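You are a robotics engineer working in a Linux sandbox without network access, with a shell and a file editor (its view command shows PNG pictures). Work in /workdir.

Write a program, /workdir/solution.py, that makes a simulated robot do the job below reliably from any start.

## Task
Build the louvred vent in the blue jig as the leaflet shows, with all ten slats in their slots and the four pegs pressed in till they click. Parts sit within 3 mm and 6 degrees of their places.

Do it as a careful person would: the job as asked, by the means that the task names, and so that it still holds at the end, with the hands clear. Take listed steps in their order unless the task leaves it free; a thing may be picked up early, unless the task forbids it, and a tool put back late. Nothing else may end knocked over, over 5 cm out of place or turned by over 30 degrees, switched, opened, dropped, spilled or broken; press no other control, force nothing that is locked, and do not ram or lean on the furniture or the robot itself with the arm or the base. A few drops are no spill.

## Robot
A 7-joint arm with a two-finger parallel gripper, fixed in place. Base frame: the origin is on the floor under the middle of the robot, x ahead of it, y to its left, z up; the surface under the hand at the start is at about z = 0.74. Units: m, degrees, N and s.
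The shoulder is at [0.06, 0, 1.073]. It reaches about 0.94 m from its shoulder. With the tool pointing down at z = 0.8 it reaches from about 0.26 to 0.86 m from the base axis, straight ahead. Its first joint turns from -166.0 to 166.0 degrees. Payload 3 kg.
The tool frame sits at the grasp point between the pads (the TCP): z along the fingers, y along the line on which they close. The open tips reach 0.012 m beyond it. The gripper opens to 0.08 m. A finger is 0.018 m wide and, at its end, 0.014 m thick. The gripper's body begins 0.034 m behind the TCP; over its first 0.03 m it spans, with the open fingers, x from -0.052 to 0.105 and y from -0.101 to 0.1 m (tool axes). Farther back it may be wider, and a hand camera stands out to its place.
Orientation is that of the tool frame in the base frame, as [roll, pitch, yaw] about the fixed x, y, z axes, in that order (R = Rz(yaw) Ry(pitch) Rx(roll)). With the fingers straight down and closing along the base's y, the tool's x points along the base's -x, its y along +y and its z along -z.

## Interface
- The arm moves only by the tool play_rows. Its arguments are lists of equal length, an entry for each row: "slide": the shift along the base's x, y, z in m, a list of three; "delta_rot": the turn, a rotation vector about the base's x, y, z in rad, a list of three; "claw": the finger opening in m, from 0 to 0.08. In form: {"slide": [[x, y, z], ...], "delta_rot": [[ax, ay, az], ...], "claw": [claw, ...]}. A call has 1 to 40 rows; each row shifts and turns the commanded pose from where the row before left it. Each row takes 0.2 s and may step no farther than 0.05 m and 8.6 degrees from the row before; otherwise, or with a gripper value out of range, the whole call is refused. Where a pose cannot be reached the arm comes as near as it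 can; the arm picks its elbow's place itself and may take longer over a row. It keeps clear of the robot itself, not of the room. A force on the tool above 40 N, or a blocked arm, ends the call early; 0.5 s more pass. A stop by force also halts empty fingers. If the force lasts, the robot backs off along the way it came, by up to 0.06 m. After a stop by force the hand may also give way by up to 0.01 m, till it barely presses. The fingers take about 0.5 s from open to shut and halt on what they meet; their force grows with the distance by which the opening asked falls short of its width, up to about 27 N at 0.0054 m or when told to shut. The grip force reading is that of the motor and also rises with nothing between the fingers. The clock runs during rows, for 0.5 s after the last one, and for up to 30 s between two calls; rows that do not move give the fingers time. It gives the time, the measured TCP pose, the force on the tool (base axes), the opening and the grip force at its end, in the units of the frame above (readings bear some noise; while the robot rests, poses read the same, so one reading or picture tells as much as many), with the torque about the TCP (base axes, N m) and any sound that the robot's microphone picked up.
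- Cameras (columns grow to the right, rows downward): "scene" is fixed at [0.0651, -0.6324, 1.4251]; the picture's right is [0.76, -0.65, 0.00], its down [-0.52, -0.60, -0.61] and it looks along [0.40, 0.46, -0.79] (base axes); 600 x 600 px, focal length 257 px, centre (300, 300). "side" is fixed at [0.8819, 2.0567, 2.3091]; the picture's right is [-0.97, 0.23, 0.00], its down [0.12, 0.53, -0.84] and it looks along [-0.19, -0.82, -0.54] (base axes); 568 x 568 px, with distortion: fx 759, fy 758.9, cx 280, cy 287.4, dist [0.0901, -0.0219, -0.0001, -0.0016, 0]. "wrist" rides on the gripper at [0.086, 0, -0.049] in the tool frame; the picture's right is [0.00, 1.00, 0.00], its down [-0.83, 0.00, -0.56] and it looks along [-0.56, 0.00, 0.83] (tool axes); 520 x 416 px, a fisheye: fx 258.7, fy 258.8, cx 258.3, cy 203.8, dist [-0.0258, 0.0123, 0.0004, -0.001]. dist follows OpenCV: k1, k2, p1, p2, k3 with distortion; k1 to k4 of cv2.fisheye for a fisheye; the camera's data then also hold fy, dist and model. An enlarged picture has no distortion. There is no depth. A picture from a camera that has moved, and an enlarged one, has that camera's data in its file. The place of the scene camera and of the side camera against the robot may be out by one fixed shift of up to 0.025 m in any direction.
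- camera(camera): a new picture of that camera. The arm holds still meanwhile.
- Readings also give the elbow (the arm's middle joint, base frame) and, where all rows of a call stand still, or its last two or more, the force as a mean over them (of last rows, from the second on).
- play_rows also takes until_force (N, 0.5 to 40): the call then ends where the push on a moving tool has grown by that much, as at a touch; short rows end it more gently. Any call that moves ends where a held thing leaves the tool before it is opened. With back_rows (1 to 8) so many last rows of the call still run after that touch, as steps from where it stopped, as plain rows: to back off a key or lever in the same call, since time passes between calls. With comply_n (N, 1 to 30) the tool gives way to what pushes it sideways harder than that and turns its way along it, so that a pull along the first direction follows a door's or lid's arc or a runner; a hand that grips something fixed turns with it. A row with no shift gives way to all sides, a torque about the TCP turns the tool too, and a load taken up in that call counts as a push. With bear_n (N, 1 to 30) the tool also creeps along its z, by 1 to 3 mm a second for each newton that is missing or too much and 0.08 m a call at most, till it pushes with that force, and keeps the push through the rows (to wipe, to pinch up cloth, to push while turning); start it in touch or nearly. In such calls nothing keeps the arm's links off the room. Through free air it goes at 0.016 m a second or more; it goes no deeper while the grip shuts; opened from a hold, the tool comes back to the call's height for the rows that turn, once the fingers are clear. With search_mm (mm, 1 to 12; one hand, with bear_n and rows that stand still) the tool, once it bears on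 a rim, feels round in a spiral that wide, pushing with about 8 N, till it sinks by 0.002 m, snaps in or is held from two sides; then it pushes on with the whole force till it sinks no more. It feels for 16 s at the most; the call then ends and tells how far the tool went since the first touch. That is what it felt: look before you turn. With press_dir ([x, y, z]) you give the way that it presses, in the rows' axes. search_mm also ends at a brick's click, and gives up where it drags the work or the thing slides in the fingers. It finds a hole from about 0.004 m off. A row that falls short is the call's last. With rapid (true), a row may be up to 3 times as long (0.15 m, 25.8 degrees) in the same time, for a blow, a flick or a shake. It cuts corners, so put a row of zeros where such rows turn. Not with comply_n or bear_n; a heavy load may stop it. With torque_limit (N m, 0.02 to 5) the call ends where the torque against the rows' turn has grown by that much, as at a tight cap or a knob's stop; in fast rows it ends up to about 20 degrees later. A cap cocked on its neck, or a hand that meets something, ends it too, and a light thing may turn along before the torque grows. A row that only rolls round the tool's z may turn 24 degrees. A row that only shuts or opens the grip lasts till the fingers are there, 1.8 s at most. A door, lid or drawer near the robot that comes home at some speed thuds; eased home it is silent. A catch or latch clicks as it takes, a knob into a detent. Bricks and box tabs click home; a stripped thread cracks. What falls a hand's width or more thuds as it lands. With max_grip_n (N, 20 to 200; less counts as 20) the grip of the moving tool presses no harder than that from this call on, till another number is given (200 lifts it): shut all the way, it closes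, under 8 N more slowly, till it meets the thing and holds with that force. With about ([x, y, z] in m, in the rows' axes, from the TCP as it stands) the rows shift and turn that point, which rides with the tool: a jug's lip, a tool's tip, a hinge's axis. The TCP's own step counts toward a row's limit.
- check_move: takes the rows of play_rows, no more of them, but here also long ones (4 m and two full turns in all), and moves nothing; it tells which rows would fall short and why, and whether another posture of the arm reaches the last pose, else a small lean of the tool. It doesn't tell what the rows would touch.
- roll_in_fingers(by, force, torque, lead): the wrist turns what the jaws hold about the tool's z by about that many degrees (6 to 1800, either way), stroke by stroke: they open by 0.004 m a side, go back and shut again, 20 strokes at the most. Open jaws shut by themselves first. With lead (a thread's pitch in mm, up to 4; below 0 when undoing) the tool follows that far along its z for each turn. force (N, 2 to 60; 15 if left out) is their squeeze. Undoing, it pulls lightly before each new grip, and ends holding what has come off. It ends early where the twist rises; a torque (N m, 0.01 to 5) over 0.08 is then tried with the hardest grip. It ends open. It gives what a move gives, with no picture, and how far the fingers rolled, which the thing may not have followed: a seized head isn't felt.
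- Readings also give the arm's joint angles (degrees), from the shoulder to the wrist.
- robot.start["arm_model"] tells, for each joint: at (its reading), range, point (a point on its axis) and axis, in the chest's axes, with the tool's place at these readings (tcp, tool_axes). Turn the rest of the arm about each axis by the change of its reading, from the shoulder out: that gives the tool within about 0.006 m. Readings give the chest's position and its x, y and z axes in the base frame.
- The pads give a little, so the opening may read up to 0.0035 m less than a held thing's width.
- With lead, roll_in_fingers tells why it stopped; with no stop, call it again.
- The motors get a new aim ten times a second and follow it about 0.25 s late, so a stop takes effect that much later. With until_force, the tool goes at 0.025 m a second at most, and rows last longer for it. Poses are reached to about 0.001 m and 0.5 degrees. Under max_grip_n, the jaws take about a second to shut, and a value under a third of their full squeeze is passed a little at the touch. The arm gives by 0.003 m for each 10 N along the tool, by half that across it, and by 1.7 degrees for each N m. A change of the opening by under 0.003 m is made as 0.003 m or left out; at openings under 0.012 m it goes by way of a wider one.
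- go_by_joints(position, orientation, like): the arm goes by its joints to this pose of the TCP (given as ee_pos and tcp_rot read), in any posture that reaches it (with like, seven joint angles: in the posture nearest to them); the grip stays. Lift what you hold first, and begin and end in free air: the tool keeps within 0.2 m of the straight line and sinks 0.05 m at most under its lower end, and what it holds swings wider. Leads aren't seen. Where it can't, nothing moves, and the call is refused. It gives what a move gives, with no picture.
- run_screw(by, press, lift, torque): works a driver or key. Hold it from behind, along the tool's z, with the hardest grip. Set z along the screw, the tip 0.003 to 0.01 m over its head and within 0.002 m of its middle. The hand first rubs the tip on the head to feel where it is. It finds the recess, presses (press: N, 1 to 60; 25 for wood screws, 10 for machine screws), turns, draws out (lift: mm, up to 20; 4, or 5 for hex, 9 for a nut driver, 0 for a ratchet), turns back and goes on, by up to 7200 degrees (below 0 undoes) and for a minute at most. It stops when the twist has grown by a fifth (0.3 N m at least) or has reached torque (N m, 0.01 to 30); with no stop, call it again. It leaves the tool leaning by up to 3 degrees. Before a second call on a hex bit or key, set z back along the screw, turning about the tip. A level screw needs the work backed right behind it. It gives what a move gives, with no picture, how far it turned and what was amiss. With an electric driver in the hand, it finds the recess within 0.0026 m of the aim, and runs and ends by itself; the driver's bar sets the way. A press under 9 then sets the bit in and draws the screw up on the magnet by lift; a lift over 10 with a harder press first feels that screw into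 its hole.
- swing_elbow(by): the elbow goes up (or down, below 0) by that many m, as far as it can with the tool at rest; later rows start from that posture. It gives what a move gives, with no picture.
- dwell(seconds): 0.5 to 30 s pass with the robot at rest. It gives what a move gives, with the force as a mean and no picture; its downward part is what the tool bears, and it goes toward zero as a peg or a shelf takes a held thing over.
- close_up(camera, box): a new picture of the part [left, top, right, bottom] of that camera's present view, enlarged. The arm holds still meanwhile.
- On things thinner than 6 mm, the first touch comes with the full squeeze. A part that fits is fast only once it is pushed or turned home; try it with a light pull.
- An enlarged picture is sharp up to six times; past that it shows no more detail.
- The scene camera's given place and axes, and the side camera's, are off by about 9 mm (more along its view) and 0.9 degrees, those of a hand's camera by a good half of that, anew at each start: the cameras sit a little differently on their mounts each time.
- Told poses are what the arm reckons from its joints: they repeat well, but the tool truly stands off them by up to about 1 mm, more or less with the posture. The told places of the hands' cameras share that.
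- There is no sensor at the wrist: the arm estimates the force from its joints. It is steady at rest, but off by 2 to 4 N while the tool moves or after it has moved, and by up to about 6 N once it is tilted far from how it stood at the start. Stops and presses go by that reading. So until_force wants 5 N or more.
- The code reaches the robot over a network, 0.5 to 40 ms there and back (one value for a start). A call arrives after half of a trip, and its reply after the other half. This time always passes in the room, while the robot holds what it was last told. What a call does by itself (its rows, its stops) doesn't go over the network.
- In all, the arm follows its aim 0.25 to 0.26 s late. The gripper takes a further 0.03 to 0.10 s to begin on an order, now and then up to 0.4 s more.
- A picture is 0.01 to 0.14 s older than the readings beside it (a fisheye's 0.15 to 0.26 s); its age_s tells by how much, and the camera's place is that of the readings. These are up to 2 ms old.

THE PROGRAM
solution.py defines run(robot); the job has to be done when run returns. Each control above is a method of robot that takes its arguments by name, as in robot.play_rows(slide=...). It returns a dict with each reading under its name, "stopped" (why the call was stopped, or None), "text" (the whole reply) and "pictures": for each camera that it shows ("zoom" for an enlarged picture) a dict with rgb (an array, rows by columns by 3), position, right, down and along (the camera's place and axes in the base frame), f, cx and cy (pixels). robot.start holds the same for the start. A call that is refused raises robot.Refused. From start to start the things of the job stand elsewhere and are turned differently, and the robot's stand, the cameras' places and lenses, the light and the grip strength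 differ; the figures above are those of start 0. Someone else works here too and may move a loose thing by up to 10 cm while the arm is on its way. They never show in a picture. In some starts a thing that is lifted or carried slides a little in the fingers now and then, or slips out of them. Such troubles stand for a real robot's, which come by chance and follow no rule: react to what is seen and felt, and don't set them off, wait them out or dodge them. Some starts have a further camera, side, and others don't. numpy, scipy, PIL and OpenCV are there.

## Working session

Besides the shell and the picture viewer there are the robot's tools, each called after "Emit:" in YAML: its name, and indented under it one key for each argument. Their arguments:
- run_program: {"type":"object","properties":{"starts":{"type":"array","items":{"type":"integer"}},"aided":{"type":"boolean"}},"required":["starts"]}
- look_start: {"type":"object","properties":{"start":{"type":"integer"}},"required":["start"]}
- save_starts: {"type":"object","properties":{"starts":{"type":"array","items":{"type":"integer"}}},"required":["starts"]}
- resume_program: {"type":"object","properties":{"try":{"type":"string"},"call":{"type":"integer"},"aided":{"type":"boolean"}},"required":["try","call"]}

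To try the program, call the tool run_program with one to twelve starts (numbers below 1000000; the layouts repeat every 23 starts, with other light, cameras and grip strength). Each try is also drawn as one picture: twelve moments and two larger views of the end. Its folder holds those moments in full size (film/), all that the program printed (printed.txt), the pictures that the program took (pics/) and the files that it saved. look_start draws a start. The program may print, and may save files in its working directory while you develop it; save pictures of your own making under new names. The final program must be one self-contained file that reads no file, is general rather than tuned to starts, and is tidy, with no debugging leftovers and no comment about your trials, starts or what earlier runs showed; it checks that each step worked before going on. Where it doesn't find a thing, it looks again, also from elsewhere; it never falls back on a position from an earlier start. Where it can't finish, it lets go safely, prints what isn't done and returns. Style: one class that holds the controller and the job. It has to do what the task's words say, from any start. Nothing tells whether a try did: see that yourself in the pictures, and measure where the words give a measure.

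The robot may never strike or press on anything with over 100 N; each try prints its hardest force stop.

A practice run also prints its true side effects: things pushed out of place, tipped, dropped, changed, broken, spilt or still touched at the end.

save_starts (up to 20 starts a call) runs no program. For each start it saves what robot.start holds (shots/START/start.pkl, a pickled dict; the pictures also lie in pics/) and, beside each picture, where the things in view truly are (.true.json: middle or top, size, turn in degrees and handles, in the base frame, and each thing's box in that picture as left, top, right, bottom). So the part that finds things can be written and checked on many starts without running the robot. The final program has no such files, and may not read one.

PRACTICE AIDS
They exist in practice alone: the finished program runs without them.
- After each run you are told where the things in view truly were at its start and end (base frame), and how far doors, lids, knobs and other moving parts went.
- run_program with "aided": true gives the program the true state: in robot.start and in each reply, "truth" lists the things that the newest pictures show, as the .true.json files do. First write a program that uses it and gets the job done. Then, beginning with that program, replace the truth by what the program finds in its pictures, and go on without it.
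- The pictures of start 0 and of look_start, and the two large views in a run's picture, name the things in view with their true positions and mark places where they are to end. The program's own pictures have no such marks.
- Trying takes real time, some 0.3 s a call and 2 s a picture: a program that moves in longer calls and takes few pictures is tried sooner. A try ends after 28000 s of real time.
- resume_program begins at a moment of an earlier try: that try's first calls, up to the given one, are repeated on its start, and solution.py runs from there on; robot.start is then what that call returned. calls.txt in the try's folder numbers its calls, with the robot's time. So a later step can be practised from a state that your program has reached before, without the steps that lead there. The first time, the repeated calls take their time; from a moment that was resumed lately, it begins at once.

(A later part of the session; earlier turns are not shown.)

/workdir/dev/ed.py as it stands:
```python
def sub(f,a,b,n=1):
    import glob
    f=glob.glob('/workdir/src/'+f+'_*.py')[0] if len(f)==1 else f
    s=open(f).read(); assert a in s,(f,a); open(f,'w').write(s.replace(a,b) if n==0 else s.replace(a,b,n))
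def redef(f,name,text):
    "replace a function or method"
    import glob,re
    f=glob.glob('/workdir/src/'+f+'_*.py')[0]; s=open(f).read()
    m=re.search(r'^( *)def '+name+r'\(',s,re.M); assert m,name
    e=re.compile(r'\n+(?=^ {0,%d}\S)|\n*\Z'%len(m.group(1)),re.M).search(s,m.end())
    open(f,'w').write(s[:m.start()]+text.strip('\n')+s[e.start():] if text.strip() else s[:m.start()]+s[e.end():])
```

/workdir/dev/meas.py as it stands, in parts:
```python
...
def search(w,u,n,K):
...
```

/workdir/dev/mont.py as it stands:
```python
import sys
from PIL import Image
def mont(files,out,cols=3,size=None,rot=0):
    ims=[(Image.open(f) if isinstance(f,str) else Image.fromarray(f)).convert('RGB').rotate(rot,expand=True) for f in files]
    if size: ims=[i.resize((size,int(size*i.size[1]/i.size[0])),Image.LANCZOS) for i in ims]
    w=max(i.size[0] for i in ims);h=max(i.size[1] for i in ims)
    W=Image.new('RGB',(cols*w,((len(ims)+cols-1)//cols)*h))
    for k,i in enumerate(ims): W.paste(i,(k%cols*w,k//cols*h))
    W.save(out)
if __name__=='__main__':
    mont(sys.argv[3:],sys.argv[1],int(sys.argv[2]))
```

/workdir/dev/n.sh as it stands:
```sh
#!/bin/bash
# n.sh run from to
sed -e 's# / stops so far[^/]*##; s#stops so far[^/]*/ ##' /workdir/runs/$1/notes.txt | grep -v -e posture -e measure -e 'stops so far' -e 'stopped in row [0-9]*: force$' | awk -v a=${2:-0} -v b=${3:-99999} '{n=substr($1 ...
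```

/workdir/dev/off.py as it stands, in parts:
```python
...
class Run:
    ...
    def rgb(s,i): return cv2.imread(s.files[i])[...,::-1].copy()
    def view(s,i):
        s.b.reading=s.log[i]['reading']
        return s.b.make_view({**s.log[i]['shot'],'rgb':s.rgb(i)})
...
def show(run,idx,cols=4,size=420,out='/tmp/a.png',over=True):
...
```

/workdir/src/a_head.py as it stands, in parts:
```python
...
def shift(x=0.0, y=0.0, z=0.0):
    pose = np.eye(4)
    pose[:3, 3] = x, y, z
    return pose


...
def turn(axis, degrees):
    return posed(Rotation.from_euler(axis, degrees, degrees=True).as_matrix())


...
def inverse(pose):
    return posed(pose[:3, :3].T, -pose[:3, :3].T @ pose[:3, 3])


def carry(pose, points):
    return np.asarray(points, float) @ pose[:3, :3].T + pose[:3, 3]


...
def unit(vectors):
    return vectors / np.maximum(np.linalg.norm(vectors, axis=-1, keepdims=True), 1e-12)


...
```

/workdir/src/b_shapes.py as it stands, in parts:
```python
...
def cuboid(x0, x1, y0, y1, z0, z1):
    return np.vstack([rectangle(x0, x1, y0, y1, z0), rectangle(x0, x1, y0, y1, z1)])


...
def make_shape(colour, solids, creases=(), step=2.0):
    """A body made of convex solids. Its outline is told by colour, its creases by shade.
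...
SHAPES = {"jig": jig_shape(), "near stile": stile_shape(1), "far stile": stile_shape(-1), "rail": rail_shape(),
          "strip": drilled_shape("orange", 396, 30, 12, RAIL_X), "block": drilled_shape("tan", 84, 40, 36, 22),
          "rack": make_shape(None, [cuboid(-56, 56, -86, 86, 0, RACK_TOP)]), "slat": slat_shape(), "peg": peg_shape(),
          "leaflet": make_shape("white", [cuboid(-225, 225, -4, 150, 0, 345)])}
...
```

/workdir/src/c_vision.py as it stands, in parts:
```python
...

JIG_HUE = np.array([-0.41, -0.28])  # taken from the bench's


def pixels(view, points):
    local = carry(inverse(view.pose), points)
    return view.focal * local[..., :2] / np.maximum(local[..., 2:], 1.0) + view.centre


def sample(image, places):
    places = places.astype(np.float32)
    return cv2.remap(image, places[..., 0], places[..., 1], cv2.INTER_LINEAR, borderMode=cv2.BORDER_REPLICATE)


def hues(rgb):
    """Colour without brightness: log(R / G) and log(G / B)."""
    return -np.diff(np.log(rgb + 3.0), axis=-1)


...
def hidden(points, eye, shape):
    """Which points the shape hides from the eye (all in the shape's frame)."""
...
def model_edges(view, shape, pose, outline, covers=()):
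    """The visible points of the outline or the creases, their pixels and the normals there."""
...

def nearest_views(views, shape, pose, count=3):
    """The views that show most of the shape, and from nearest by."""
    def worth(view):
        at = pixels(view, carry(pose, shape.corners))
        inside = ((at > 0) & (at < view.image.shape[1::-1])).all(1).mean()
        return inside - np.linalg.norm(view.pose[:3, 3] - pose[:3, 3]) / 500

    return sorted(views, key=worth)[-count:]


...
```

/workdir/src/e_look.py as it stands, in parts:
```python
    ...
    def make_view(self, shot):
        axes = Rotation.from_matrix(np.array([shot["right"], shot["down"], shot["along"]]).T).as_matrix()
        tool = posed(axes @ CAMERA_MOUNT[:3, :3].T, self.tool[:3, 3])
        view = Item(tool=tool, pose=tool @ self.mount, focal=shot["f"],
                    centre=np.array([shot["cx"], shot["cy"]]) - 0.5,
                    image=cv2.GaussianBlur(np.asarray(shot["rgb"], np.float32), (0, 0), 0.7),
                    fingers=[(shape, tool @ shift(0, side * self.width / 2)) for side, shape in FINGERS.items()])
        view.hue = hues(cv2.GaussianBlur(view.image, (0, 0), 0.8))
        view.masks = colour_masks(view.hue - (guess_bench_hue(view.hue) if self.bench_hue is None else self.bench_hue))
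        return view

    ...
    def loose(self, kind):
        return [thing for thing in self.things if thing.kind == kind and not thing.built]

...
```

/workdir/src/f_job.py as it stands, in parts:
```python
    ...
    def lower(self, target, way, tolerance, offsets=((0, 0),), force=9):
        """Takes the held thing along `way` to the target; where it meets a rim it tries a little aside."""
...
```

Emit:
run_program:
  starts: [1,3,5,7,11,12]
  aided: true

```text
start 1: the program ran to its end; ended at 1089 s after 773 calls; force stops 0; side effects: none; picture: runs/019_start1/film.png
truly, at the start (base frame, m): near louvre stile middle [0.277, 0.577, 0.76], turned -135.0 degrees; dovetailed rail middle [0.282, 0.837, 0.76], turned 42.0 degrees; cover strip middle [0.345, 0.259, 0.746], turned -44.0 degrees; louvre slat middle [0.021, 0.558, 0.77], turned -94.0 degrees; louvre slat middle [0.042, 0.583, 0.77], turned -94.0 degrees; louvre slat middle [0.064, 0.608, 0.77], turned -93.0 degrees; louvre slat middle [0.085, 0.633, 0.77], turned -94.0 degrees; louvre slat middle [0.107, 0.658, 0.77], turned -94.0 degrees; far louvre stile middle [0.797, 0.362, 0.76], turned -42.0 degrees; dovetailed rail middle [0.812, 0.124, 0.76], turned 44.0 degrees; cover strip middle [0.634, 0.437, 0.746], turned 134.0 degrees; louvre slat middle [0.624, -0.026, 0.77], turned -135.0 degrees; louvre slat middle [0.646, -0.001, 0.77], turned -135.0 degrees; louvre slat middle [0.667, 0.024, 0.77], turned -135.0 degrees; louvre slat middle [0.689, 0.049, 0.77], turned -135.0 degrees; louvre slat middle [0.711, 0.074, 0.77], turned -135.0 degrees
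truly, at the end (base frame, m): near louvre stile middle [0.406, 0.322, 0.769], turned -45.0 degrees; dovetailed rail middle [0.245, 0.839, 0.76], turned -18.0 degrees; cover strip middle [0.345, 0.259, 0.746], turned -44.0 degrees; louvre slat middle [0.021, 0.558, 0.77], turned -94.0 degrees; louvre slat middle [0.042, 0.583, 0.77], turned -94.0 degrees; louvre slat middle [0.064, 0.608, 0.77], turned -93.0 degrees; louvre slat middle [0.085, 0.633, 0.77], turned -94.0 degrees; louvre slat middle [0.107, 0.658, 0.77], turned -94.0 degrees; far louvre stile middle [0.52, 0.434, 0.769], turned -45.0 degrees; dovetailed rail middle [0.812, 0.124, 0.76], turned 44.0 degrees; cover strip middle [0.634, 0.437, 0.746], turned 134.0 degrees; louvre slat middle [0.624, -0.026, 0.77], turned -135.0 degrees; louvre slat middle [0.646, -0.001, 0.77], turned -135.0 degrees; louvre slat middle [0.667, 0.024, 0.77], turned -135.0 degrees; louvre slat middle [0.689, 0.049, 0.77], turned -135.0 degrees; louvre slat middle [0.711, 0.074, 0.77], turned -135.0 degrees
Looking again: the rail did not go into its place.
Looking again: the rail did not go into its place.
Looking again: the rail did not go into its place.
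Looking again: the rail did not go into its place.
GAVE UP at 2 a step failed again and again

start 3: the program ran to its end; ended at 1446 s after 1036 calls; force stops 0; side effects: none; picture: runs/019_start3/film.png
truly, at the start (base frame, m): near louvre stile middle [0.332, 0.466, 0.76], turned 45.0 degrees; dovetailed rail middle [0.232, 0.614, 0.76], turned 49.0 degrees; cover strip middle [0.373, 0.168, 0.746], turned -38.0 degrees; louvre slat middle [0.094, 0.467, 0.77], turned -137.0 degrees; louvre slat middle [0.118, 0.489, 0.77], turned -137.0 degrees; louvre slat middle [0.142, 0.512, 0.77], turned -135.0 degrees; louvre slat middle [0.166, 0.535, 0.77], turned -138.0 degrees; louvre slat middle [0.19, 0.557, 0.77], turned -137.0 degrees; far louvre stile middle [0.834, 0.286, 0.76], turned -46.0 degrees; dovetailed rail middle [0.854, -0.007, 0.76], turned 49.0 degrees; cover strip middle [0.611, 0.385, 0.746], turned -44.0 degrees; louvre slat middle [0.666, -0.103, 0.77], turned -135.0 degrees; louvre slat middle [0.694, -0.084, 0.77], turned -135.0 degrees; louvre slat middle [0.721, -0.065, 0.77], turned -135.0 degrees; louvre slat middle [0.748, -0.047, 0.77], turned -135.0 degrees; louvre slat middle [0.775, -0.028, 0.77], turned -135.0 degrees
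truly, at the end (base frame, m): near louvre stile middle [0.442, 0.215, 0.769], turned -45.0 degrees; dovetailed rail middle [0.379, 0.391, 0.769], turned -45.0 degrees; cover strip middle [0.453, 0.216, 0.795], turned -40.0 degrees; louvre slat middle [0.587, 0.183, 0.769], turned 135.0 degrees; louvre slat middle [0.469, 0.303, 0.769], turned 135.0 degrees; louvre slat middle [0.449, 0.322, 0.769], turned 135.0 degrees; louvre slat middle [0.429, 0.342, 0.769], turned 135.0 degrees; louvre slat middle [0.409, 0.361, 0.769], turned 135.0 degrees; far louvre stile middle [0.555, 0.329, 0.769], turned -45.0 degrees; dovetailed rail middle [0.617, 0.154, 0.769], turned -45.0 degrees; cover strip middle [0.555, 0.329, 0.795], turned -45.0 degrees; louvre slat middle [0.567, 0.203, 0.769], turned 135.0 degrees; louvre slat middle [0.547, 0.222, 0.769], turned 135.0 degrees; louvre slat middle [0.509, 0.263, 0.769], turned 135.0 degrees; louvre slat middle [0.489, 0.283, 0.769], turned 135.0 degrees; louvre slat middle [0.528, 0.243, 0.769], turned 135.0 degrees
Looking again: the arm did not get where it was to go.
Looking again: the peg did not go into its place.
Looking again: the peg did not go into its place.
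Looking again: the peg did not go into its place.
GAVE UP at 16 a step failed again and again

start 5: the program ran to its end; ended at 1009 s after 640 calls; force stops 0; side effects: none; picture: runs/019_start5/film.png
truly, at the start (base frame, m): near louvre stile middle [0.487, 0.129, 0.76], turned -180.0 degrees; dovetailed rail middle [0.545, 0.255, 0.76], turned 0.0 degrees; cover strip middle [0.336, -0.139, 0.746], turned -91.0 degrees; louvre slat middle [0.33, 0.253, 0.77], turned 180.0 degrees; louvre slat middle [0.36, 0.267, 0.77], turned 180.0 degrees; louvre slat middle [0.39, 0.28, 0.77], turned 180.0 degrees; louvre slat middle [0.42, 0.293, 0.77], turned 180.0 degrees; louvre slat middle [0.451, 0.306, 0.77], turned 180.0 degrees; far louvre stile middle [0.52, -0.432, 0.76], turned 0.0 degrees; dovetailed rail middle [0.534, -0.582, 0.76], turned -3.0 degrees; cover strip middle [0.677, -0.111, 0.746], turned -85.0 degrees; louvre slat middle [0.33, -0.541, 0.77], turned 179.0 degrees; louvre slat middle [0.363, -0.54, 0.77], turned 179.0 degrees; louvre slat middle [0.396, -0.54, 0.77], turned 179.0 degrees; louvre slat middle [0.429, -0.54, 0.77], turned 179.0 degrees; louvre slat middle [0.462, -0.539, 0.77], turned 179.0 degrees
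truly, at the end (base frame, m): near louvre stile middle [0.456, -0.096, 0.781], turned -55.0 degrees; dovetailed rail middle [0.427, 0.087, 0.78], turned 125.0 degrees; cover strip middle [0.336, -0.139, 0.746], turned -91.0 degrees; louvre slat middle [0.502, -0.082, 0.765], turned 50.0 degrees; louvre slat middle [0.493, -0.02, 0.756], turned 48.0 degrees; louvre slat middle [0.478, -0.099, 0.757], turned 70.0 degrees; louvre slat middle [0.419, 0.294, 0.77], turned -153.0 degrees; louvre slat middle [0.45, 0.306, 0.77], turned -153.0 degrees; far louvre stile middle [0.616, -0.157, 0.77], turned -70.0 degrees; dovetailed rail middle [0.619, -0.189, 0.803], turned 124.0 degrees; cover strip middle [0.681, -0.111, 0.746], turned -83.0 degrees; louvre slat middle [0.33, -0.541, 0.77], turned 179.0 degrees; louvre slat middle [0.363, -0.54, 0.77], turned 179.0 degrees; louvre slat middle [0.396, -0.54, 0.77], turned 179.0 degrees; louvre slat middle [0.429, -0.54, 0.77], turned 179.0 degrees; louvre slat middle [0.462, -0.539, 0.77], turned 179.0 degrees
Looking again: the near stile slipped out of the fingers.
Looking again: the slat is not home in its slot.
Looking again: the slat did not go into its place.
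Looking again: the slat did not go into its place.
Looking again: the slat did not go into its place.
GAVE UP at 6 a step failed again and again

start 7: the program crashed; ended at 824 s after 529 calls; force stops 0; side effects: lv peg1 is still touched; picture: runs/019_start7/film.png
truly, at the start (base frame, m): near louvre stile middle [0.47, 0.162, 0.76], turned 180.0 degrees; dovetailed rail middle [0.657, 0.338, 0.76], turned -179.0 degrees; cover strip middle [0.287, -0.135, 0.746], turned -94.0 degrees; louvre slat middle [0.345, 0.354, 0.77], turned 90.0 degrees; louvre slat middle [0.374, 0.338, 0.77], turned 90.0 degrees; louvre slat middle [0.403, 0.321, 0.77], turned 90.0 degrees; louvre slat middle [0.431, 0.305, 0.77], turned 90.0 degrees; louvre slat middle [0.46, 0.289, 0.77], turned 90.0 degrees; far louvre stile middle [0.47, -0.382, 0.76], turned 0.0 degrees; dovetailed rail middle [0.553, -0.572, 0.76], turned -100.0 degrees; cover strip middle [0.657, -0.086, 0.746], turned -94.0 degrees; louvre slat middle [0.277, -0.497, 0.77], turned 0.0 degrees; louvre slat middle [0.309, -0.504, 0.77], turned 0.0 degrees; louvre slat middle [0.341, -0.51, 0.77], turned 0.0 degrees; louvre slat middle [0.374, -0.517, 0.77], turned 0.0 degrees; louvre slat middle [0.406, -0.523, 0.77], turned 0.0 degrees
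truly, at the end (base frame, m): near louvre stile middle [0.365, -0.109, 0.769], turned -90.0 degrees; dovetailed rail middle [0.445, 0.058, 0.769], turned -90.0 degrees; cover strip middle [0.364, -0.109, 0.795], turned -90.0 degrees; louvre slat middle [0.445, -0.235, 0.769], turned 90.0 degrees; louvre slat middle [0.445, -0.067, 0.769], turned 90.0 degrees; louvre slat middle [0.445, -0.039, 0.769], turned 90.0 degrees; louvre slat middle [0.445, -0.011, 0.769], turned 90.0 degrees; louvre slat middle [0.445, 0.017, 0.769], turned 90.0 degrees; far louvre stile middle [0.525, -0.109, 0.769], turned -90.0 degrees; dovetailed rail middle [0.445, -0.278, 0.769], turned -90.0 degrees; cover strip middle [0.525, -0.11, 0.795], turned 90.0 degrees; louvre slat middle [0.445, -0.207, 0.769], turned 90.0 degrees; louvre slat middle [0.446, -0.179, 0.769], turned 90.0 degrees; louvre slat middle [0.444, -0.123, 0.769], turned 90.0 degrees; louvre slat middle [0.445, -0.095, 0.769], turned 90.0 degrees; louvre slat middle [0.445, -0.151, 0.769], turned 90.0 degrees
Looking again: the arm did not get where it was to go.
Traceback (most recent call last):
  File "solution.py", line 1349, in attempt
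    return step(*arguments)
  File "solution.py", line 1317, in fit_peg
    self.insert(plan.target, -26 * UP, 5.0, 1.6 * TRIES, 7)
    ~~~~~~~~~~~^^^^^^^^^^^^^^^^^^^^^^^^^^^^^^^^^^^^^^^^^^^^
  File "solution.py", line 1137, in insert
    if not self.lower(*arguments):
           ~~~~~~~~~~^^^^^^^^^^^^
  File "solution.py", line 1121, in lower
    self.go(shift(z=25) @ tool_at(1))
    ~~~~~~~^^^^^^^^^^^^^^^^^^^^^^^^^^
  File "solution.py", line 785, in go
    raise InterruptedError("the arm did not get where it was to go")
InterruptedError: the arm did not get where it was to go

During handling of the above exception, another exception occurred:

Traceback (most recent call last):
  File "solution.py", line 1430, in run
    b.attempt(step,*args); b.done+=1; checkpoint(b,name)
    ~~~~~~~~~^^^^^^^^^^^^
  File "solution.py", line 1353, in attempt
    self.recover()
    ~~~~~~~~~~~~^^
  File "solution.py", line 1341, in recover
    self.lower(self.held.home, -16 * UP, 4.0, TRIES)
    ~~~~~~~~~~^^^^^^^^^^^^^^^^^^^^^^^^^^^^^^^^^^^^^^
  File "solution.py", line 1121, in lower
    self.go(shift(z=25) @ tool_at(1))
    ~~~~~~~^^^^^^^^^^^^^^^^^^^^^^^^^^
  File "solution.py", line 784, in go
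    if not self.travel(goal):
           ~~~~~~~~~~~^^^^^^
  File "solution.py", line 758, in travel
    self.reading = self.robot.go_by_joints(position=(self.aim[:3, 3] / 1000).tolist(),
                   ~~~~~~~~~~~~~~~~~~~~~~~^^^^^^^^^^^^^^^^^^^^^^^^^^^^^^^^^^^^^^^^^^^^
  File "solution.py", line 1379, in g
    r=f(**k)
Refused: it found no way there; nothing moved

start 11: the program ran to its end; ended at 1361 s after 890 calls; force stops 0; side effects: lv block0 was pushed out of place; picture: runs/019_start11/film.png
truly, at the start (base frame, m): near louvre stile middle [0.285, 0.489, 0.76], turned -136.0 degrees; dovetailed rail middle [0.164, 0.642, 0.76], turned 50.0 degrees; cover strip middle [0.341, 0.201, 0.746], turned -46.0 degrees; louvre slat middle [0.04, 0.473, 0.77], turned -98.0 degrees; louvre slat middle [0.06, 0.499, 0.77], turned -98.0 degrees; louvre slat middle [0.079, 0.526, 0.77], turned -96.0 degrees; louvre slat middle [0.099, 0.552, 0.77], turned -98.0 degrees; louvre slat middle [0.118, 0.579, 0.77], turned -98.0 degrees; far louvre stile middle [0.665, 0.109, 0.76], turned 46.0 degrees; dovetailed rail middle [0.791, 0.017, 0.76], turned 54.0 degrees; cover strip middle [0.59, 0.458, 0.746], turned -60.0 degrees; louvre slat middle [0.613, -0.104, 0.77], turned -132.0 degrees; louvre slat middle [0.638, -0.083, 0.77], turned -132.0 degrees; louvre slat middle [0.664, -0.062, 0.77], turned -132.0 degrees; louvre slat middle [0.689, -0.041, 0.77], turned -132.0 degrees; louvre slat middle [0.715, -0.02, 0.77], turned -132.0 degrees
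truly, at the end (base frame, m): near louvre stile middle [0.407, 0.25, 0.769], turned -45.0 degrees; dovetailed rail middle [0.345, 0.426, 0.769], turned -45.0 degrees; cover strip middle [0.341, 0.201, 0.746], turned -46.0 degrees; louvre slat middle [0.435, 0.335, 0.792], turned 134.0 degrees; louvre slat middle [0.414, 0.357, 0.769], turned 135.0 degrees; louvre slat middle [0.402, 0.38, 0.782], turned 132.0 degrees; louvre slat middle [0.403, 0.382, 0.777], turned 129.0 degrees; louvre slat middle [0.374, 0.396, 0.769], turned 135.0 degrees; far louvre stile middle [0.52, 0.364, 0.769], turned -45.0 degrees; dovetailed rail middle [0.582, 0.189, 0.769], turned -45.0 degrees; cover strip middle [0.59, 0.458, 0.746], turned -60.0 degrees; louvre slat middle [0.613, -0.104, 0.77], turned -87.0 degrees; louvre slat middle [0.639, -0.083, 0.77], turned -85.0 degrees; louvre slat middle [0.664, -0.062, 0.77], turned -78.0 degrees; louvre slat middle [0.69, -0.042, 0.77], turned -81.0 degrees; louvre slat middle [0.714, -0.02, 0.77], turned 39.0 degrees
Looking again: the peg is no longer where it was.
Looking again: something is in the way at the peg.
Looking again: something is in the way at the peg.
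Looking again: the rail is no longer where it was.
Looking again: the slat is not home in its slot.
Looking again: the slat is not home in its slot.
Looking again: the slat is not home in its slot.
Looking again: the slat did not go into its place.
Looking again: the slat did not go into its place.
GAVE UP at 6 a step failed again and again

start 12: the program ran to its end; ended at 909 s after 631 calls; force stops 1, the hardest at 40 N; side effects: none; picture: runs/019_start12/film.png
truly, at the start (base frame, m): near louvre stile middle [0.517, 0.216, 0.76], turned 177.0 degrees; dovetailed rail middle [0.539, 0.399, 0.76], turned -7.0 degrees; cover strip middle [0.316, -0.07, 0.746], turned -87.0 degrees; louvre slat middle [0.325, 0.41, 0.77], turned -180.0 degrees; louvre slat middle [0.355, 0.398, 0.77], turned -180.0 degrees; louvre slat middle [0.386, 0.385, 0.77], turned -180.0 degrees; louvre slat middle [0.417, 0.373, 0.77], turned -180.0 degrees; louvre slat middle [0.447, 0.361, 0.77], turned -180.0 degrees; far louvre stile middle [0.505, -0.317, 0.76], turned 0.0 degrees; dovetailed rail middle [0.538, -0.461, 0.76], turned 12.0 degrees; cover strip middle [0.639, -0.083, 0.746], turned -87.0 degrees; louvre slat middle [0.319, -0.5, 0.77], turned -180.0 degrees; louvre slat middle [0.352, -0.498, 0.77], turned -180.0 degrees; louvre slat middle [0.385, -0.496, 0.77], turned -180.0 degrees; louvre slat middle [0.418, -0.495, 0.77], turned -180.0 degrees; louvre slat middle [0.451, -0.493, 0.77], turned -180.0 degrees
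truly, at the end (base frame, m): near louvre stile middle [0.575, -0.06, 0.769], turned 90.0 degrees; dovetailed rail middle [0.495, 0.108, 0.769], turned -90.0 degrees; cover strip middle [0.3, -0.128, 0.746], turned -97.0 degrees; louvre slat middle [0.325, 0.41, 0.77], turned 50.0 degrees; louvre slat middle [0.355, 0.398, 0.77], turned 50.0 degrees; louvre slat middle [0.386, 0.385, 0.77], turned 50.0 degrees; louvre slat middle [0.417, 0.373, 0.77], turned 50.0 degrees; louvre slat middle [0.447, 0.359, 0.77], turned 72.0 degrees; far louvre stile middle [0.415, -0.061, 0.769], turned 90.0 degrees; dovetailed rail middle [0.495, -0.228, 0.769], turned -90.0 degrees; cover strip middle [0.639, -0.083, 0.746], turned -87.0 degrees; louvre slat middle [0.319, -0.5, 0.77], turned -180.0 degrees; louvre slat middle [0.352, -0.498, 0.77], turned -180.0 degrees; louvre slat middle [0.385, -0.496, 0.77], turned -180.0 degrees; louvre slat middle [0.418, -0.495, 0.77], turned -180.0 degrees; louvre slat middle [0.451, -0.493, 0.77], turned -180.0 degrees
Looking again: the slat did not go into its place.
Looking again: the slat did not go into its place.
Looking again: the slat did not go into its place.
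Looking again: the slat did not go into its place.
GAVE UP at 4 a step failed again and again
```

```bash
cd /workdir && for s in 1 3 5 7 11 12; do echo == $s; dev/n.sh 019_start$s | grep -e TRUE-BIG -e SLID -e SETBACK -e '  > ' -e "\[('" | uniq -f1 | head -14; done
```

```text
== 1
[50] [('near stile', 0.31), ('far stile', 0.3), ('peg', 0.5), ('peg', 0.49), ('peg', 0.46), ('peg', 0.42)] 25
[159]   SLID
[159]   TRUE-BIG rail (1.6 3.23 -2.2) 13 (47)
[184]   SLID
[279] SETBACK the rail did not go into its place
[284]   SLID
[284]   TRUE-BIG rail (-3.11 -0.49 -3.56) 7 (63)
[331]   SLID
[424] SETBACK the rail did not go into its place
[429]   SLID
[429]   TRUE-BIG rail (-4.41 -0.06 -3.23) 8 (66)
[477]   SLID
[578] SETBACK the rail did not go into its place
[583]   SLID
== 3
[48] [('near stile', 0.48), ('far stile', 0.29), ('peg', 0.55), ('peg', 0.45), ('peg', 0.42), ('peg', 0.4)] 25
[573]       > out of reach, approached as far as the arm can: row 21 (row 21: joint 5, 6 at its end (1 is at the shoulder); short by 0.001 m and 5.0 degrees)
[573] SETBACK the arm did not get where it was to go
[716] SETBACK the peg did not go into its place
== 5
[51] [('near stile', 0.26), ('far stile', 0.38), ('peg', 0.55), ('peg', 0.52), ('peg', 0.38), ('peg', 0.36)] 25
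[139] SETBACK the near stile slipped out of the fingers
[336]   SLID
[350] SETBACK the slat is not home in its slot
[430] SETBACK the slat did not go into its place
[434]   SLID
[523] SETBACK the slat did not go into its place
[527]   SLID
[606] SETBACK the slat did not go into its place
[610]   SLID
== 7
[52] [('near stile', 0.28), ('far stile', 0.37), ('peg', 0.6), ('peg', 0.5), ('peg', 0.45), ('peg', 0.44)] 25
[236]   TRUE-BIG slat (1.16 0.5 2.42) 120 (35)
[526]       > out of reach, approached as far as the arm can: row 11 (row 11: joint 5, 6 at its end (1 is at the shoulder); short by 0.004 m and 2.0 degrees)
[526] SETBACK the arm did not get where it was to go
== 11
[51] [('near stile', 0.41), ('far stile', 0.34), ('peg', 0.74), ('peg', 0.65), ('peg', 0.53), ('peg', 0.38)] 25
[90]   SLID
[117]   TRUE-BIG near stile (0.23 0.29 3.95) 0 (41)
[156] SETBACK the peg is no longer where it was
[217] SETBACK something is in the way at the peg
[312]   TRUE-BIG rail (-0.35 0.35 4.08) 0 (40)
[322] SETBACK the rail is no longer where it was
[383]   TRUE-BIG slat (0.15 -0.49 3.6) 120 (34)
[408]   SLID
[422] SETBACK the slat is not home in its slot
[464]   SLID
[539] SETBACK the slat is not home in its slot
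[674] SETBACK the slat did not go into its place
[721]   TRUE-BIG slat (0.22 0.32 4.97) 120 (34)
== 12
[51] [('near stile', 0.29), ('far stile', 0.19), ('peg', 0.56), ('peg', 0.47), ('peg', 0.46), ('peg', 0.37)] 25
[318] SETBACK the slat did not go into its place
```

```bash
cd /workdir && dev/n.sh 019_start5 120 350 | grep -v -e CHECK | cut -c1-120 | head -50; echo; dev/n.sh 019_start11 50 425 | grep -v -e CHECK | cut -c1-110 | head -90
```

```text
[128] pick near stile 37 share 0.92 0.93 (0.03 0.02 0 -0 -0 0.08) 46 (0 0 38 0 0 180)
[137]   grip 29.8 (-0.3 0.14 -0.32 -0.3 -0.08 -0.08) [-0.2, 1.5, 0.2]
[139] SETBACK the near stile slipped out of the fingers
[167] pick near stile 50 share 0.97 0.95 (0.02 0.18 0 0 0 -0) 46 (0 0 38 0 0 180)
[176]   grip 29.8 (-0.78 0.26 -0.32 -0.3 -0.18 0.2) [0.3, -0.1, 0.5]
[181]   in hand 52 0.68 (-0.6 0.06 0.29) 29.8
[181]   true near stile (0.72 0.13 -0.13) 0 (40)
[186]   down (0 0) -0.06 [-1.8, 0.4, -2.2]
[191]   placed 53 0.99 (-0.16 0.36 0.25 0.01 -0.07 -0.13) (0.2 0.79 0.5)
[196] pick far stile 55 share 0.95 0.92 (-0.19 0.03 0 0 0 0.07) 46 (0 0 38 0 0 0)
[202]   grip 29.8 (0.12 0.13 0.16 0.1 0.02 -0.22) [-0.1, 0.1, -0.5]
[207]   in hand 57 0.66 (-0.24 0.11 -0.03) 29.8
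[207]   true far stile (-0.55 0.46 -0.04) 0 (42)
[212]   down (0 0) 0.37 [0.1, 0.4, 1.5]
[217]   placed 58 0.99 (0.54 0.3 0.2 -0.02 -0.02 -0.03) (0.53 0.4 0.27)
[220] pick rail 59 share 0.83 0.83 (0.22 -0.58 0 -0 0 0.05) 52 (0 0 29.7 0 0 180)
[228]   grip 35.9 (-0.08 0.2 -0.1 0.08 0.1 -0.07) [-0.6, -0.4, 0.6]
[234]   in hand 61 0.82 (-0.29 -0.44 -0.19) 35.9
[234]   true rail (0.44 -0.32 -0.25) 0 (41)
[237]   down (0 0) 0.13 [-1.0, 1.2, 5.6]
[242]   placed 62 0.76 (0.15 0.35 0.37 -0 0.03 0.14) (0.2 0.58 0.43)
[245] pick rail 63 share 0.92 0.92 (-0.45 -0.16 -0 0 -0 0.06) 52 (0 0 29.7 0 0 180)
[254]   grip 35.9 (-0.45 0.11 0.66 0.02 -0.2 -0.14) [2.0, 0.9, -0.2]
[259]   in hand 65 0.89 (0.38 -0 0.57) 35.9
[259]   true rail (0.02 -0.02 0.11) 0 (41)
[261]   down (0 0) 0.1 [-1.1, 0.3, 4.5]
[266]   placed 66 0.8 (-0.64 -0.14 0.28 0 0.13 -0.13) (0.68 0.36 0.5)
[270] pick slat 67 share 0.84 0.84 (-0.86 -0.91 0 -0 -0 -0.11) 17 (0 0 18 0 0 180)
[277]   grip 5.3 (0.59 -0.15 0.04 -0.02 0.19 0.25) [1.0, 0.1, 1.4]
[282]   in hand 69 0.68 (0.18 -1.76 -1.3) 5.3
[282]   true slat (0.5 0.33 -0.02) 120 (35)
[287]   down (0, 0) -0.86 [0.1, -0.8, 2.3]
[292]   placed 70 0.98 (0 0 -1.9 0 -0.09 0.01)
[295] pick slat 71 share 0.86 0.86 (-0.9 -0.6 0 -0 -0 -0.04) 17 (0 0 18 0 0 180)
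[304]   grip 5.3 (0.57 -0.19 -0.07 0.08 -0.01 0.32) [0.5, 0.6, -0.2]
[310]   in hand 73 0.57 (-1.03 -8.4 7.08) 5.3
[310]   true slat (0.74 0 -0.73) 120 (35)
[314]   down (0, 0) 3.21 [0.0, -0.9, -0.2]
[319]   placed 74 0.93 (-0 0 -0.75 0 0.21 -0.05)
[322] pick slat 75 share 0.9 0.9 (3.09 -0.25 -0 -0 -0 -0.91) 17 (0 0 18 0 0 180)
[331]   grip 5.3 (-0.42 -0.48 0.85 0.08 -0.01 0.04) [-0.1, -0.4, 0.3]
[336]   in hand 77 0.6 (4.05 -6.58 7.1) 5.3
[336]   SLID
[336]   true slat (0.4 -0.09 -0.44) 121 (34)
[341]   down (0, 0) 10.33 [0.6, -1.3, 0.7]
[345]   down (0, 1.3) 2.39 [-1.0, -1.5, 4.2]
[350]   placed 78 0.05 (-0 -0 9.26 -0 -0.11 -0)
[350] SETBACK the slat is not home in its slot

[51] [('near stile', 0.41), ('far stile', 0.34), ('peg', 0.74), ('peg', 0.65), ('peg', 0.53), ('peg', 0.38)] 2
[52] move aside peg (420.43 228.67 -0.85 22.79 81.76 -25.31) None
[52] move aside peg (-347.06 189.18 -0.85 -110.99 17.4 123.26) (-310.4 197.94 -0.9 13.03 83.27 -14.53)
[54] pick peg 24 share 0.94 0.93 (0.09 -0.71 0.87 0.59 0 -0.06) 30 (-7.42 0 7.88 0 -75 0)
[61]   grip 14.7 (-0.79 -0.08 -0.85 -0.12 0 -0.07) [-0.1, -1.0, 2.5]
[66]   in hand 26 0.85 (1.05 1.16 -2.19) 14.5
[71]   down (0, 0) 1.04 [-1.7, -3.2, 5.3]
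[76] move aside peg (-392.38 84.07 -0.85 15.78 82.93 -17.52) (-455.31 105.36 -0.82 58.92 68.34 -65.49)
[78] pick peg 28 share 1.0 1.0 (0.01 0.34 0.09 0.21 -0 -0.02) 38 (-11.42 0.67 -27.43 -42.48 -69.9 32.6)
[84]   grip 6.4 (-0.32 0.15 -0.58 -0.13 -0.09 -0.15) [2.0, -1.3, 3.1]
[90]   in hand 30 0.95 (-6.48 -4.24 5.17) 6.3
[90]   SLID
[94]   down (0, 0) 3.41 [1.0, -0.4, 1.9]
[100] move aside peg (260.98 -37.57 -0.37 66.15 60.62 -77.12) None
[105] pick near stile 33 share 0.94 0.94 (0.45 0.49 0 -0 0 0.01) 46 (0 0 38 0 0 180)
[112]   grip 29.8 (-0.23 0.36 -0.25 -0.01 0.03 -0.08) [0.7, -0.9, 2.9]
[117]   in hand 35 0.87 (-0.93 3.34 0.08) 29.7
[117]   SLID
[117]   TRUE-BIG near stile (0.23 0.29 3.95) 0 (41)
[122]   down (0 0) 0.26 [1.5, 1.9, 1.7]
[127]   placed 36 0.99 (-0.17 -0.17 0.11 0.01 0.01 0.05) (0.18 0.34 0.13)
[128] move aside peg (420.43 228.67 -0.85 22.79 81.76 -25.31) None
[128] move aside peg (260.98 -37.57 -0.37 66.15 60.62 -77.12) None
[132] pick far stile 38 share 0.95 0.96 (0.15 0.04 -0 0 -0 0.11) 46 (0 0 38 0 0 0)
[138]   grip 29.8 (-0.04 0.16 -0.15 0.19 0.03 -0.13) [-1.7, -2.2, 1.5]
[143]   in hand 40 0.88 (0.73 -0.26 -0.09) 29.8
[143]   true far stile (0.35 -0 0.54) 0 (41)
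[148]   down (0 0) -0.09 [-0.1, -2.1, 4.0]
[153]   placed 41 1.0 (-0.04 0.07 0.19 -0.02 -0.02 0.02) (0.06 0.15 0.27)
[154] move aside peg (420.43 228.67 -0.85 22.79 81.76 -25.31) None
[154] move aside peg (260.98 -37.57 -0.37 66.15 60.62 -77.12) (288.08 -36.7 -0.88 47.21 74.14 -52.49)
[156] pick peg 42 share 0.1 0.1 (-0.41 0.76 -2.69 -8.73 0 1.34) 30 (-9.5 0 7 -127.28 -0 127.28)
[156] SETBACK the peg is no longer where it was
[181] move aside peg (420.55 228.69 -0.85 22.72 81.78 -25.23) None
[181] move aside peg (-313.86 204.33 -0.85 85.39 48.89 -94.84) (-306.88 202.41 -0.9 65.1 64.64 -72.36)
[184] pick peg 53 share 0.96 0.96 (0.01 0.26 0.05 -0.27 -0 0.03) 12 (-9.5 0 -12 -127.28 -0 127.28)
[193]   grip 6.3 (-0.51 0.63 0.14 -0.03 -0.07 0.31) [-2.5, -2.0, 2.3]
[198]   in hand 55 1.0 (0.27 -0.35 0.01) 6.3
[203]   down (0, 0) -0.14 [0.1, -2.4, 4.1]
[208] move aside peg (248.04 -35.4 -0.85 75.19 57.59 -83.51) (295.29 -35.41 -0.88 54.38 70.77 -60.45)
[212] pick peg 57 share 0.87 0.87 (-0.02 -0.05 -0.15 -0.14 -0 0.01) 20 (-8 0 7 -127.28 -0 127.28)
[217] SETBACK something is in the way at the peg
[241] move aside peg (420.49 228.55 -0.85 22.58 81.8 -25.08) None
[241] move aside peg (248.15 -35.39 -0.85 74.81 57.89 -83.09) (295.39 -35.33 -0.88 53.98 70.97 -60)
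[243] pick peg 68 share 0.79 0.78 (0.03 -0.01 0.31 0.41 0 -0.04) 20 (-8 0 7 -127.28 -0 127.28)
[248] SETBACK something is in the way at the peg
[270] move aside peg (420.26 228.8 -0.85 22.7 81.78 -25.21) None
[270] move aside peg (248.32 -35.39 -0.85 74.86 57.85 -83.15) (295.56 -35.33 -0.88 54.04 70.94 -60.07)
[272] pick peg 79 share 0.91 0.91 (-0.02 0.01 -0.23 0.33 0 -0.03) 20 (-8 0 7 -127.28 -0 127.28)
[281]   grip 14.6 (0.2 0.08 -0.43 0.01 0.13 -0.1) [-0.4, 0.3, -0.8]
[286]   in hand 81 0.98 (-0.2 -0.21 -0.31) 14.6
[291]   down (0, 0) -0.58 [-1.6, -1.4, 3.2]
[298] pick rail 83 share 0.8 0.81 (0.14 -0.77 0 0 0 0.07) 52 (0 0 37.7 0 0 180)
[307]   grip 35.6 (0.04 -0.22 0.73 -0.03 -0.11 -0.19) [-1.8, -0.5, 2.6]
[312]   in hand 85 0.7 (0.32 1.8 -1.46) 35.4
[312]   TRUE-BIG rail (-0.35 0.35 4.08) 0 (40)
[314]   down (0 0) 4.16 [-2.5, -3.5, 10.8]
[319]   placed 86 0.84 (-0.87 -0.3 0.13 0 0.07 0.31) (0.92 0.82 0.24)
[322] pick rail 87 share 0.19 0.18 (-0.69 0.37 -0 -0 -0 -2.38) 52 (0 0 37.7 0 0 180)
[322] SETBACK the rail is no longer where it was
[347] pick rail 98 share 0.82 0.82 (-0.15 -0.18 0 -0 -0 -0.02) 52 (0 0 37.7 0 0 180)
[354]   grip 35.6 (-0.96 0.2 -0.01 -0.23 0.08 0.04) [-1.6, -1.6, 3.1]
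[359]   in hand 100 0.96 (-0.09 -0.26 -0.19) 35.6
[359]   true rail (-0.35 -0.21 -0.26) 0 (40)
[361]   down (0 0) 0.26 [-1.2, -2.5, 4.1]
[366]   placed 101 0.78 (-0.51 -0.39 0.18 -0 0.12 0.26) (0.51 0.82 0.38)
[367] move aside peg (420.44 228.83 -0.85 22.65 81.79 -25.15) None
[369] pick slat 102 share 0.87 0.88 (-0.04 0.48 -0 -0 -0 -0.06) 17 (0 0 18 0 0 180)
[378]   grip 5.1 (-0.43 0.09 -0.11 0.17 -0.22 -0.09) [0.9, -1.1, 2.1]
[383]   in hand 104 0.84 (-0.01 3.67 0.33) 5.0
[383]   TRUE-BIG slat (0.15 -0.49 3.6) 120 (34)
[388]   down (0, 0) 2.74 [-1.3, -4.4, 1.3]
[393]   placed 105 0.97 (0 0 -1.56 0 0.35 0.01)
[396] pick slat 106 share 0.94 0.94 (-0.82 0.35 0 0 0 0.15) 17 (0 0 18 0 0 180)
[403]   grip 5.1 (-0.15 0.13 0.27 -0.03 0.08 -0.01) [0.8, -2.1, 0.0]
[408]   in hand 108 0.69 (5.53 -3.13 1.63) 5.1
[408]   SLID
[408]   true slat (-0.26 -0.17 -0.37) 120 (34)
[413]   down (0, 0) 7.66 [-1.3, -3.6, 0.6]
[416]   down (0, 1.3) 2.81 [-2.3, -1.8, 0.4]
[422]   placed 109 0.12 (0.01 0 36.59 -0 -3.98 -0.09)
[422] SETBACK the slat is not home in its slot
```

```bash
cd /workdir
cat > /tmp/s.py <<'E'
exec(open('/workdir/dev/off.py').read())
r=Run('019_start11'); print(r.rgb(103).shape,r.rgb(104).shape, r.log[103]['shot']['f'],r.log[104]['shot']['f'])
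show(r,[103,104,107,108,84,85],cols=3,size=480,over=False)
E
python3 /tmp/s.py
```

```text
(520, 520, 3) (520, 520, 3) 289.8 289.8
```

View /tmp/a.png

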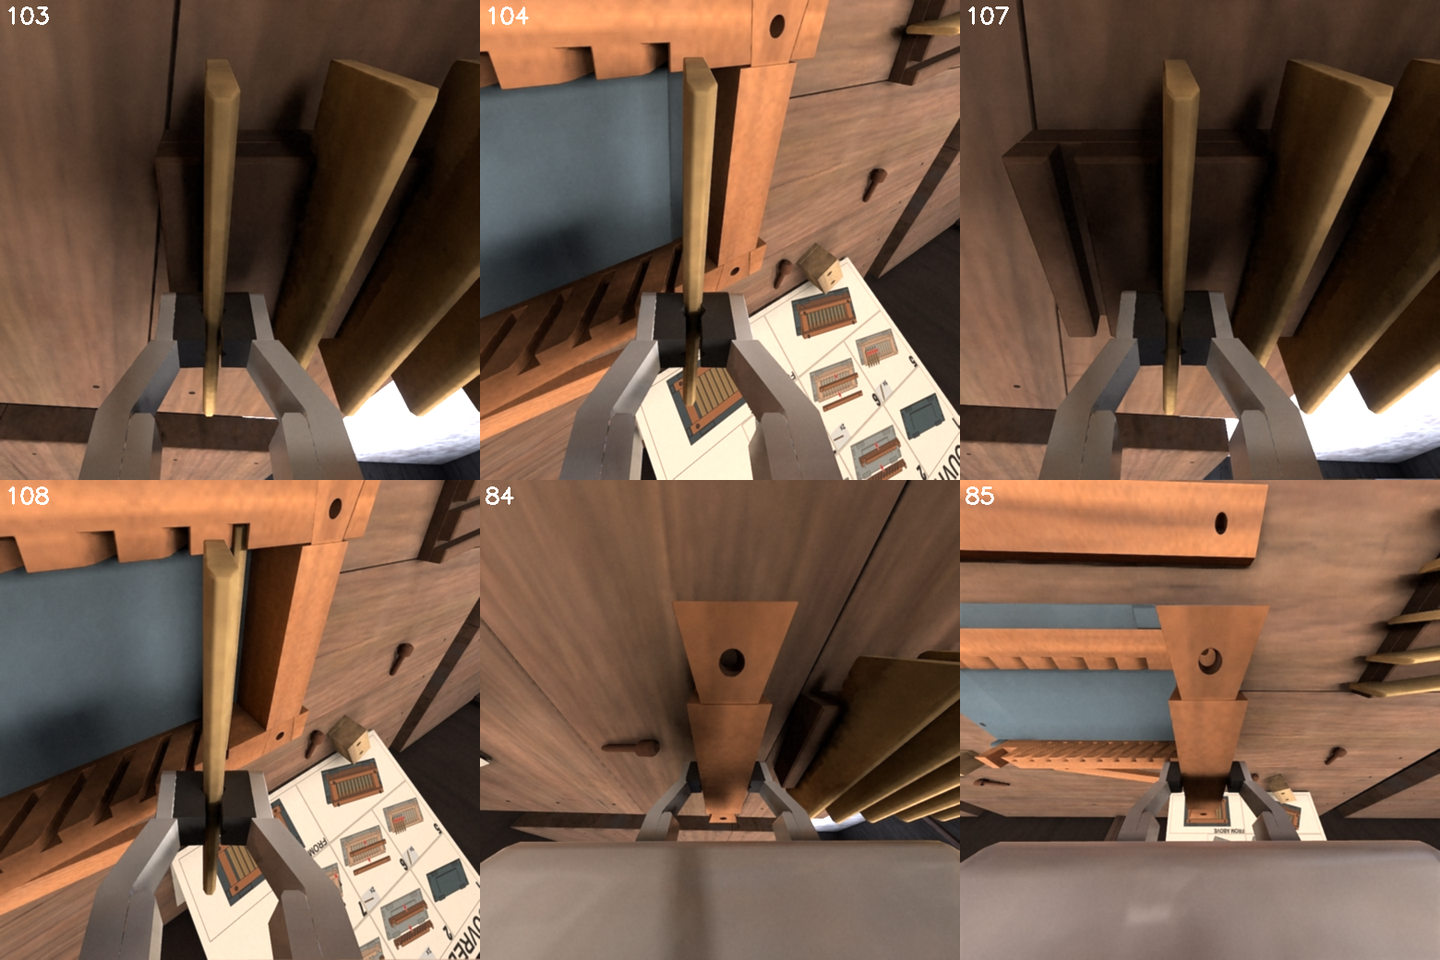

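```bash
cd /workdir && python3 - <<'E'
exec(open('dev/ed.py').read())
sub('c','''def nearest_views(''','''def edge_strength(view):
    logs = np.log(view.image + 12)
    slope = np.sqrt(sum(np.square(np.gradient(logs, axis=axis)).sum(2) for axis in (0, 1)))
    slope /= slope + 0.05
    return slope - cv2.GaussianBlur(slope, (0, 0), 2.5)


def slide_between(before, after, shape, grip):
    """How a held thing has slid in the fingers (tool's frame), from two like pictures of it."""
    eye = inverse(before.tool) @ before.pose
    points = np.vstack([shape.rims[:, 0], shape.creases[:, 0]])
    points = carry(grip, points[~hidden(points, carry(inverse(grip), eye[:3, 3]), shape)])
    for finger, place in before.fingers:
        into = inverse(place) @ before.tool
        points = points[~hidden(carry(into, points), carry(into, eye[:3, 3]), finger)]
    points = points[points[:, 2] > -34 - 0.25 * (points[:, 0] - 21)]  # the palm hides the rest
    points = np.vstack([points + step for step in (0, *0.25 * np.eye(3), *-0.25 * np.eye(3))])
    pattern = sample(edge_strength(before), pixels(before, carry(before.tool, points[None])))[0]
    edges = edge_strength(after)

    def slide(x, z, pitch):
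        return shift(x, 0, z) @ turn("y", pitch)

    def worth(move):
        seen = sample(edges, pixels(after, carry(after.tool @ slide(*move), points[None])))[0]
        return unit(seen) @ unit(pattern) - np.abs(move) @ SLIDE_DOUBT

    best = np.array(max(product(np.arange(-8, 9), np.arange(0, 10), (0, -2, 2, -4, 4)), key=worth), float)
    for step in (0.5, 0.5, 0.25):
        best = max(best + step * np.array(list(product((0, 1, -1), repeat=3))), key=worth)
    return best, worth(best), worth((0, 0, 0))


def nearest_views(''')
sub('c','''from the bench's

''','''from the bench's
SLIDE_DOUBT = np.array([0.008, 0.003, 0.008])

''')
E
cat > /tmp/s.py <<'E'
exec(open('/workdir/dev/off.py').read())
import re
for s in (1,3,5,7,11,12):
    r=Run(f'019_start{s}'); L=open(r.dir+'/notes.txt').read().split('\n'); last=None; n=0; W=[]; t0=time.time()
    for i,l in enumerate(L):
        if ' pick ' in l: last=int(re.search(r'(\d+) share',l).group(1))+1
        m=re.search(r'in hand (\d+)',l)
        if m and int(m.group(1))==last+1:
            k=last+1; h=r.log[k]['held']; tr=[x[x.index('('):] for x in L[i+1:i+3] if 'true' in x.lower()]
            best,w,w0=slide_between(r.view(k-1),r.view(k),SHAPES[h.kind],h.grip); n+=1; W.append(w)
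            if np.abs(best).max()>.8 or any('BIG' in x for x in L[i+1:i+3]): print(s,k,h.kind,best,'%.2f %.2f'%(w,w0),*tr)
    print(s,n,np.percentile(W,(0,10,50)),(time.time()-t0)/n)
E
python3 /tmp/s.py
```

```text
1 44 rail [ 0.   -0.25  0.  ] 0.66 0.65 (1.6 3.23 -2.2) 13 (47)
1 9 [0.17 0.26 0.71] 0.19962292247348362
3 60 slat [-1.    1.5   1.25] 0.45 0.42 (0.32 0.53 -0.32) 120 (34)
3 110 peg [ 0.25  0.   -1.25] 0.16 0.15
3 151 peg [ 1.25 -0.25  0.75] 0.13 0.11
3 23 [0.11 0.14 0.5 ] 0.21555709838867188
5 69 slat [-0.25 -1.    0.75] 0.41 0.35 (0.5 0.33 -0.02) 120 (35)
5 73 slat [-0.25 -1.25  0.75] 0.49 0.40 (0.74 0 -0.73) 120 (35)
5 105 slat [ 0.25 -1.25  0.75] 0.41 0.32 (0.49 -0.57 0.3) 119 (35)
5 119 slat [ 0.75  9.75 -0.75] 0.20 0.07 (1.06 0.24 0.65) 120 (35)
5 13 [0.2  0.41 0.49] 0.21408442350534293
7 56 slat [0.5  4.75 0.  ] 0.35 0.14 (1.16 0.5 2.42) 120 (35)
7 60 slat [-1.   3.5  2.5] 0.32 0.25 (0.51 0.56 0.03) 119 (34)
7 18 [-0.12  0.27  0.38] 0.21101133028666177
11 26 peg [-1.25  2.25 -1.25] 0.38 0.09
11 30 peg [-0.75 -0.25 -1.75] 0.12 0.05
11 35 near stile [0.  3.5 0. ] 0.74 0.08 (0.23 0.29 3.95) 0 (41)
11 85 rail [ 0.    4.25 -0.25] 0.68 0.11 (-0.35 0.35 4.08) 0 (40)
11 104 slat [0.25 4.   0.  ] 0.53 0.34 (0.15 -0.49 3.6) 120 (34)
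11 108 slat [-0.25 -1.    0.75] 0.58 0.55 (-0.26 -0.17 -0.37) 120 (34)
11 122 slat [-0.25  1.5   0.  ] 0.61 0.56 (0.01 -0.02 1.26) 120 (35)
11 175 slat [0.   5.25 0.  ] 0.46 0.28 (0.22 0.32 4.97) 120 (34)
11 15 [0.12 0.41 0.58] 0.21688969930013022
12 34 peg [-1.75  1.75 -0.5 ] 0.06 0.02
12 103 slat [ 0.25  0.   -1.25] 0.27 0.21 (0.03 -0.41 0.7) 119 (35)
12 12 [0.06 0.27 0.38] 0.2034212350845337
```

```bash
cd /workdir && python3 - <<'E'
exec(open('dev/ed.py').read())
redef('c','slide_between','''
def slide_between(before, after, shape, grip):
    """How far a held thing has slid along the pads (tool's frame), from two like pictures of it."""
    points, at, normals = map(np.vstack, zip(*(model_edges(before, shape, before.tool @ grip, outline)
                                               for outline in (True, False))))
    across = normals * np.arange(-3, 4)[:, None, None]
    pattern, edges = sample(edge_strength(before), at + across).clip(0), edge_strength(after)

    def worth(slide):
        seen = sample(edges, pixels(after, carry(after.tool @ shift(*slide) @ grip, points)) + across)
        return (seen * pattern).sum() / (np.square(pattern).sum() + 1e-6) - 0.01 * abs(slide[0])

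    best = max(product(np.arange(-8, 8.1, 0.4), [0], np.arange(-2, 10, 0.4)), key=worth)
    return np.array(best), worth(best), worth((0, 0, 0))
''')
sub('c','''SLIDE_DOUBT = np.array([0.008, 0.003, 0.008])
''','')
sub('b','''STOCK = ''','''PALM = make_shape(None, [cuboid(-22, 22, -101, 101, -100, -33)], step=50.0)
STOCK = ''')
sub('e','''        view.hue = hues(''','''        view.fingers.append((PALM, tool))
        view.hue = hues(''')
E
python3 /tmp/s.py
```

```text
1 44 rail [ 0.  0. -0.] 0.83 0.83 (1.6 3.23 -2.2) 13 (47)
1 9 [0.68 0.68 0.75] 0.11234733793470594
3 34 peg [-1.2  0.   0.4] 1.02 0.90
3 110 peg [-1.2  0.   0.4] 0.50 0.44
3 151 peg [-0.4  0.   2.8] 0.27 0.26
3 23 [0.27 0.41 0.72] 0.1120266292406165
5 13 [0.52 0.55 0.75] 0.10779921825115497
7 56 slat [0.  0.  1.6] 0.74 0.66 (1.16 0.5 2.42) 120 (35)
7 102 strip [ 0.8  0.  -0. ] 0.76 0.75 (-0.09 -0.37 0.72) 0 (12)
7 18 [0.57 0.6  0.71] 0.10819326506720649
11 26 peg [0.  0.  1.6] 0.84 0.16
11 30 peg [ 2.   0.  -1.2] 0.34 0.19
11 35 near stile [0.  0.  3.6] 0.73 0.03 (0.23 0.29 3.95) 0 (41)
11 85 rail [0. 0. 4.] 0.69 0.12 (-0.35 0.35 4.08) 0 (40)
11 104 slat [0.  0.  4.4] 0.59 0.26 (0.15 -0.49 3.6) 120 (34)
11 108 slat [ 0.   0.  -1.6] 0.51 0.50 (-0.26 -0.17 -0.37) 120 (34)
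11 122 slat [0.  0.  1.2] 0.54 0.49 (0.01 -0.02 1.26) 120 (35)
11 175 slat [0.  0.  5.2] 0.51 -0.01 (0.22 0.32 4.97) 120 (34)
11 15 [0.34 0.51 0.69] 0.10790651639302572
12 34 peg [0.  0.  1.6] 0.79 0.31
12 12 [0.67 0.69 0.79] 0.11224931478500366
```

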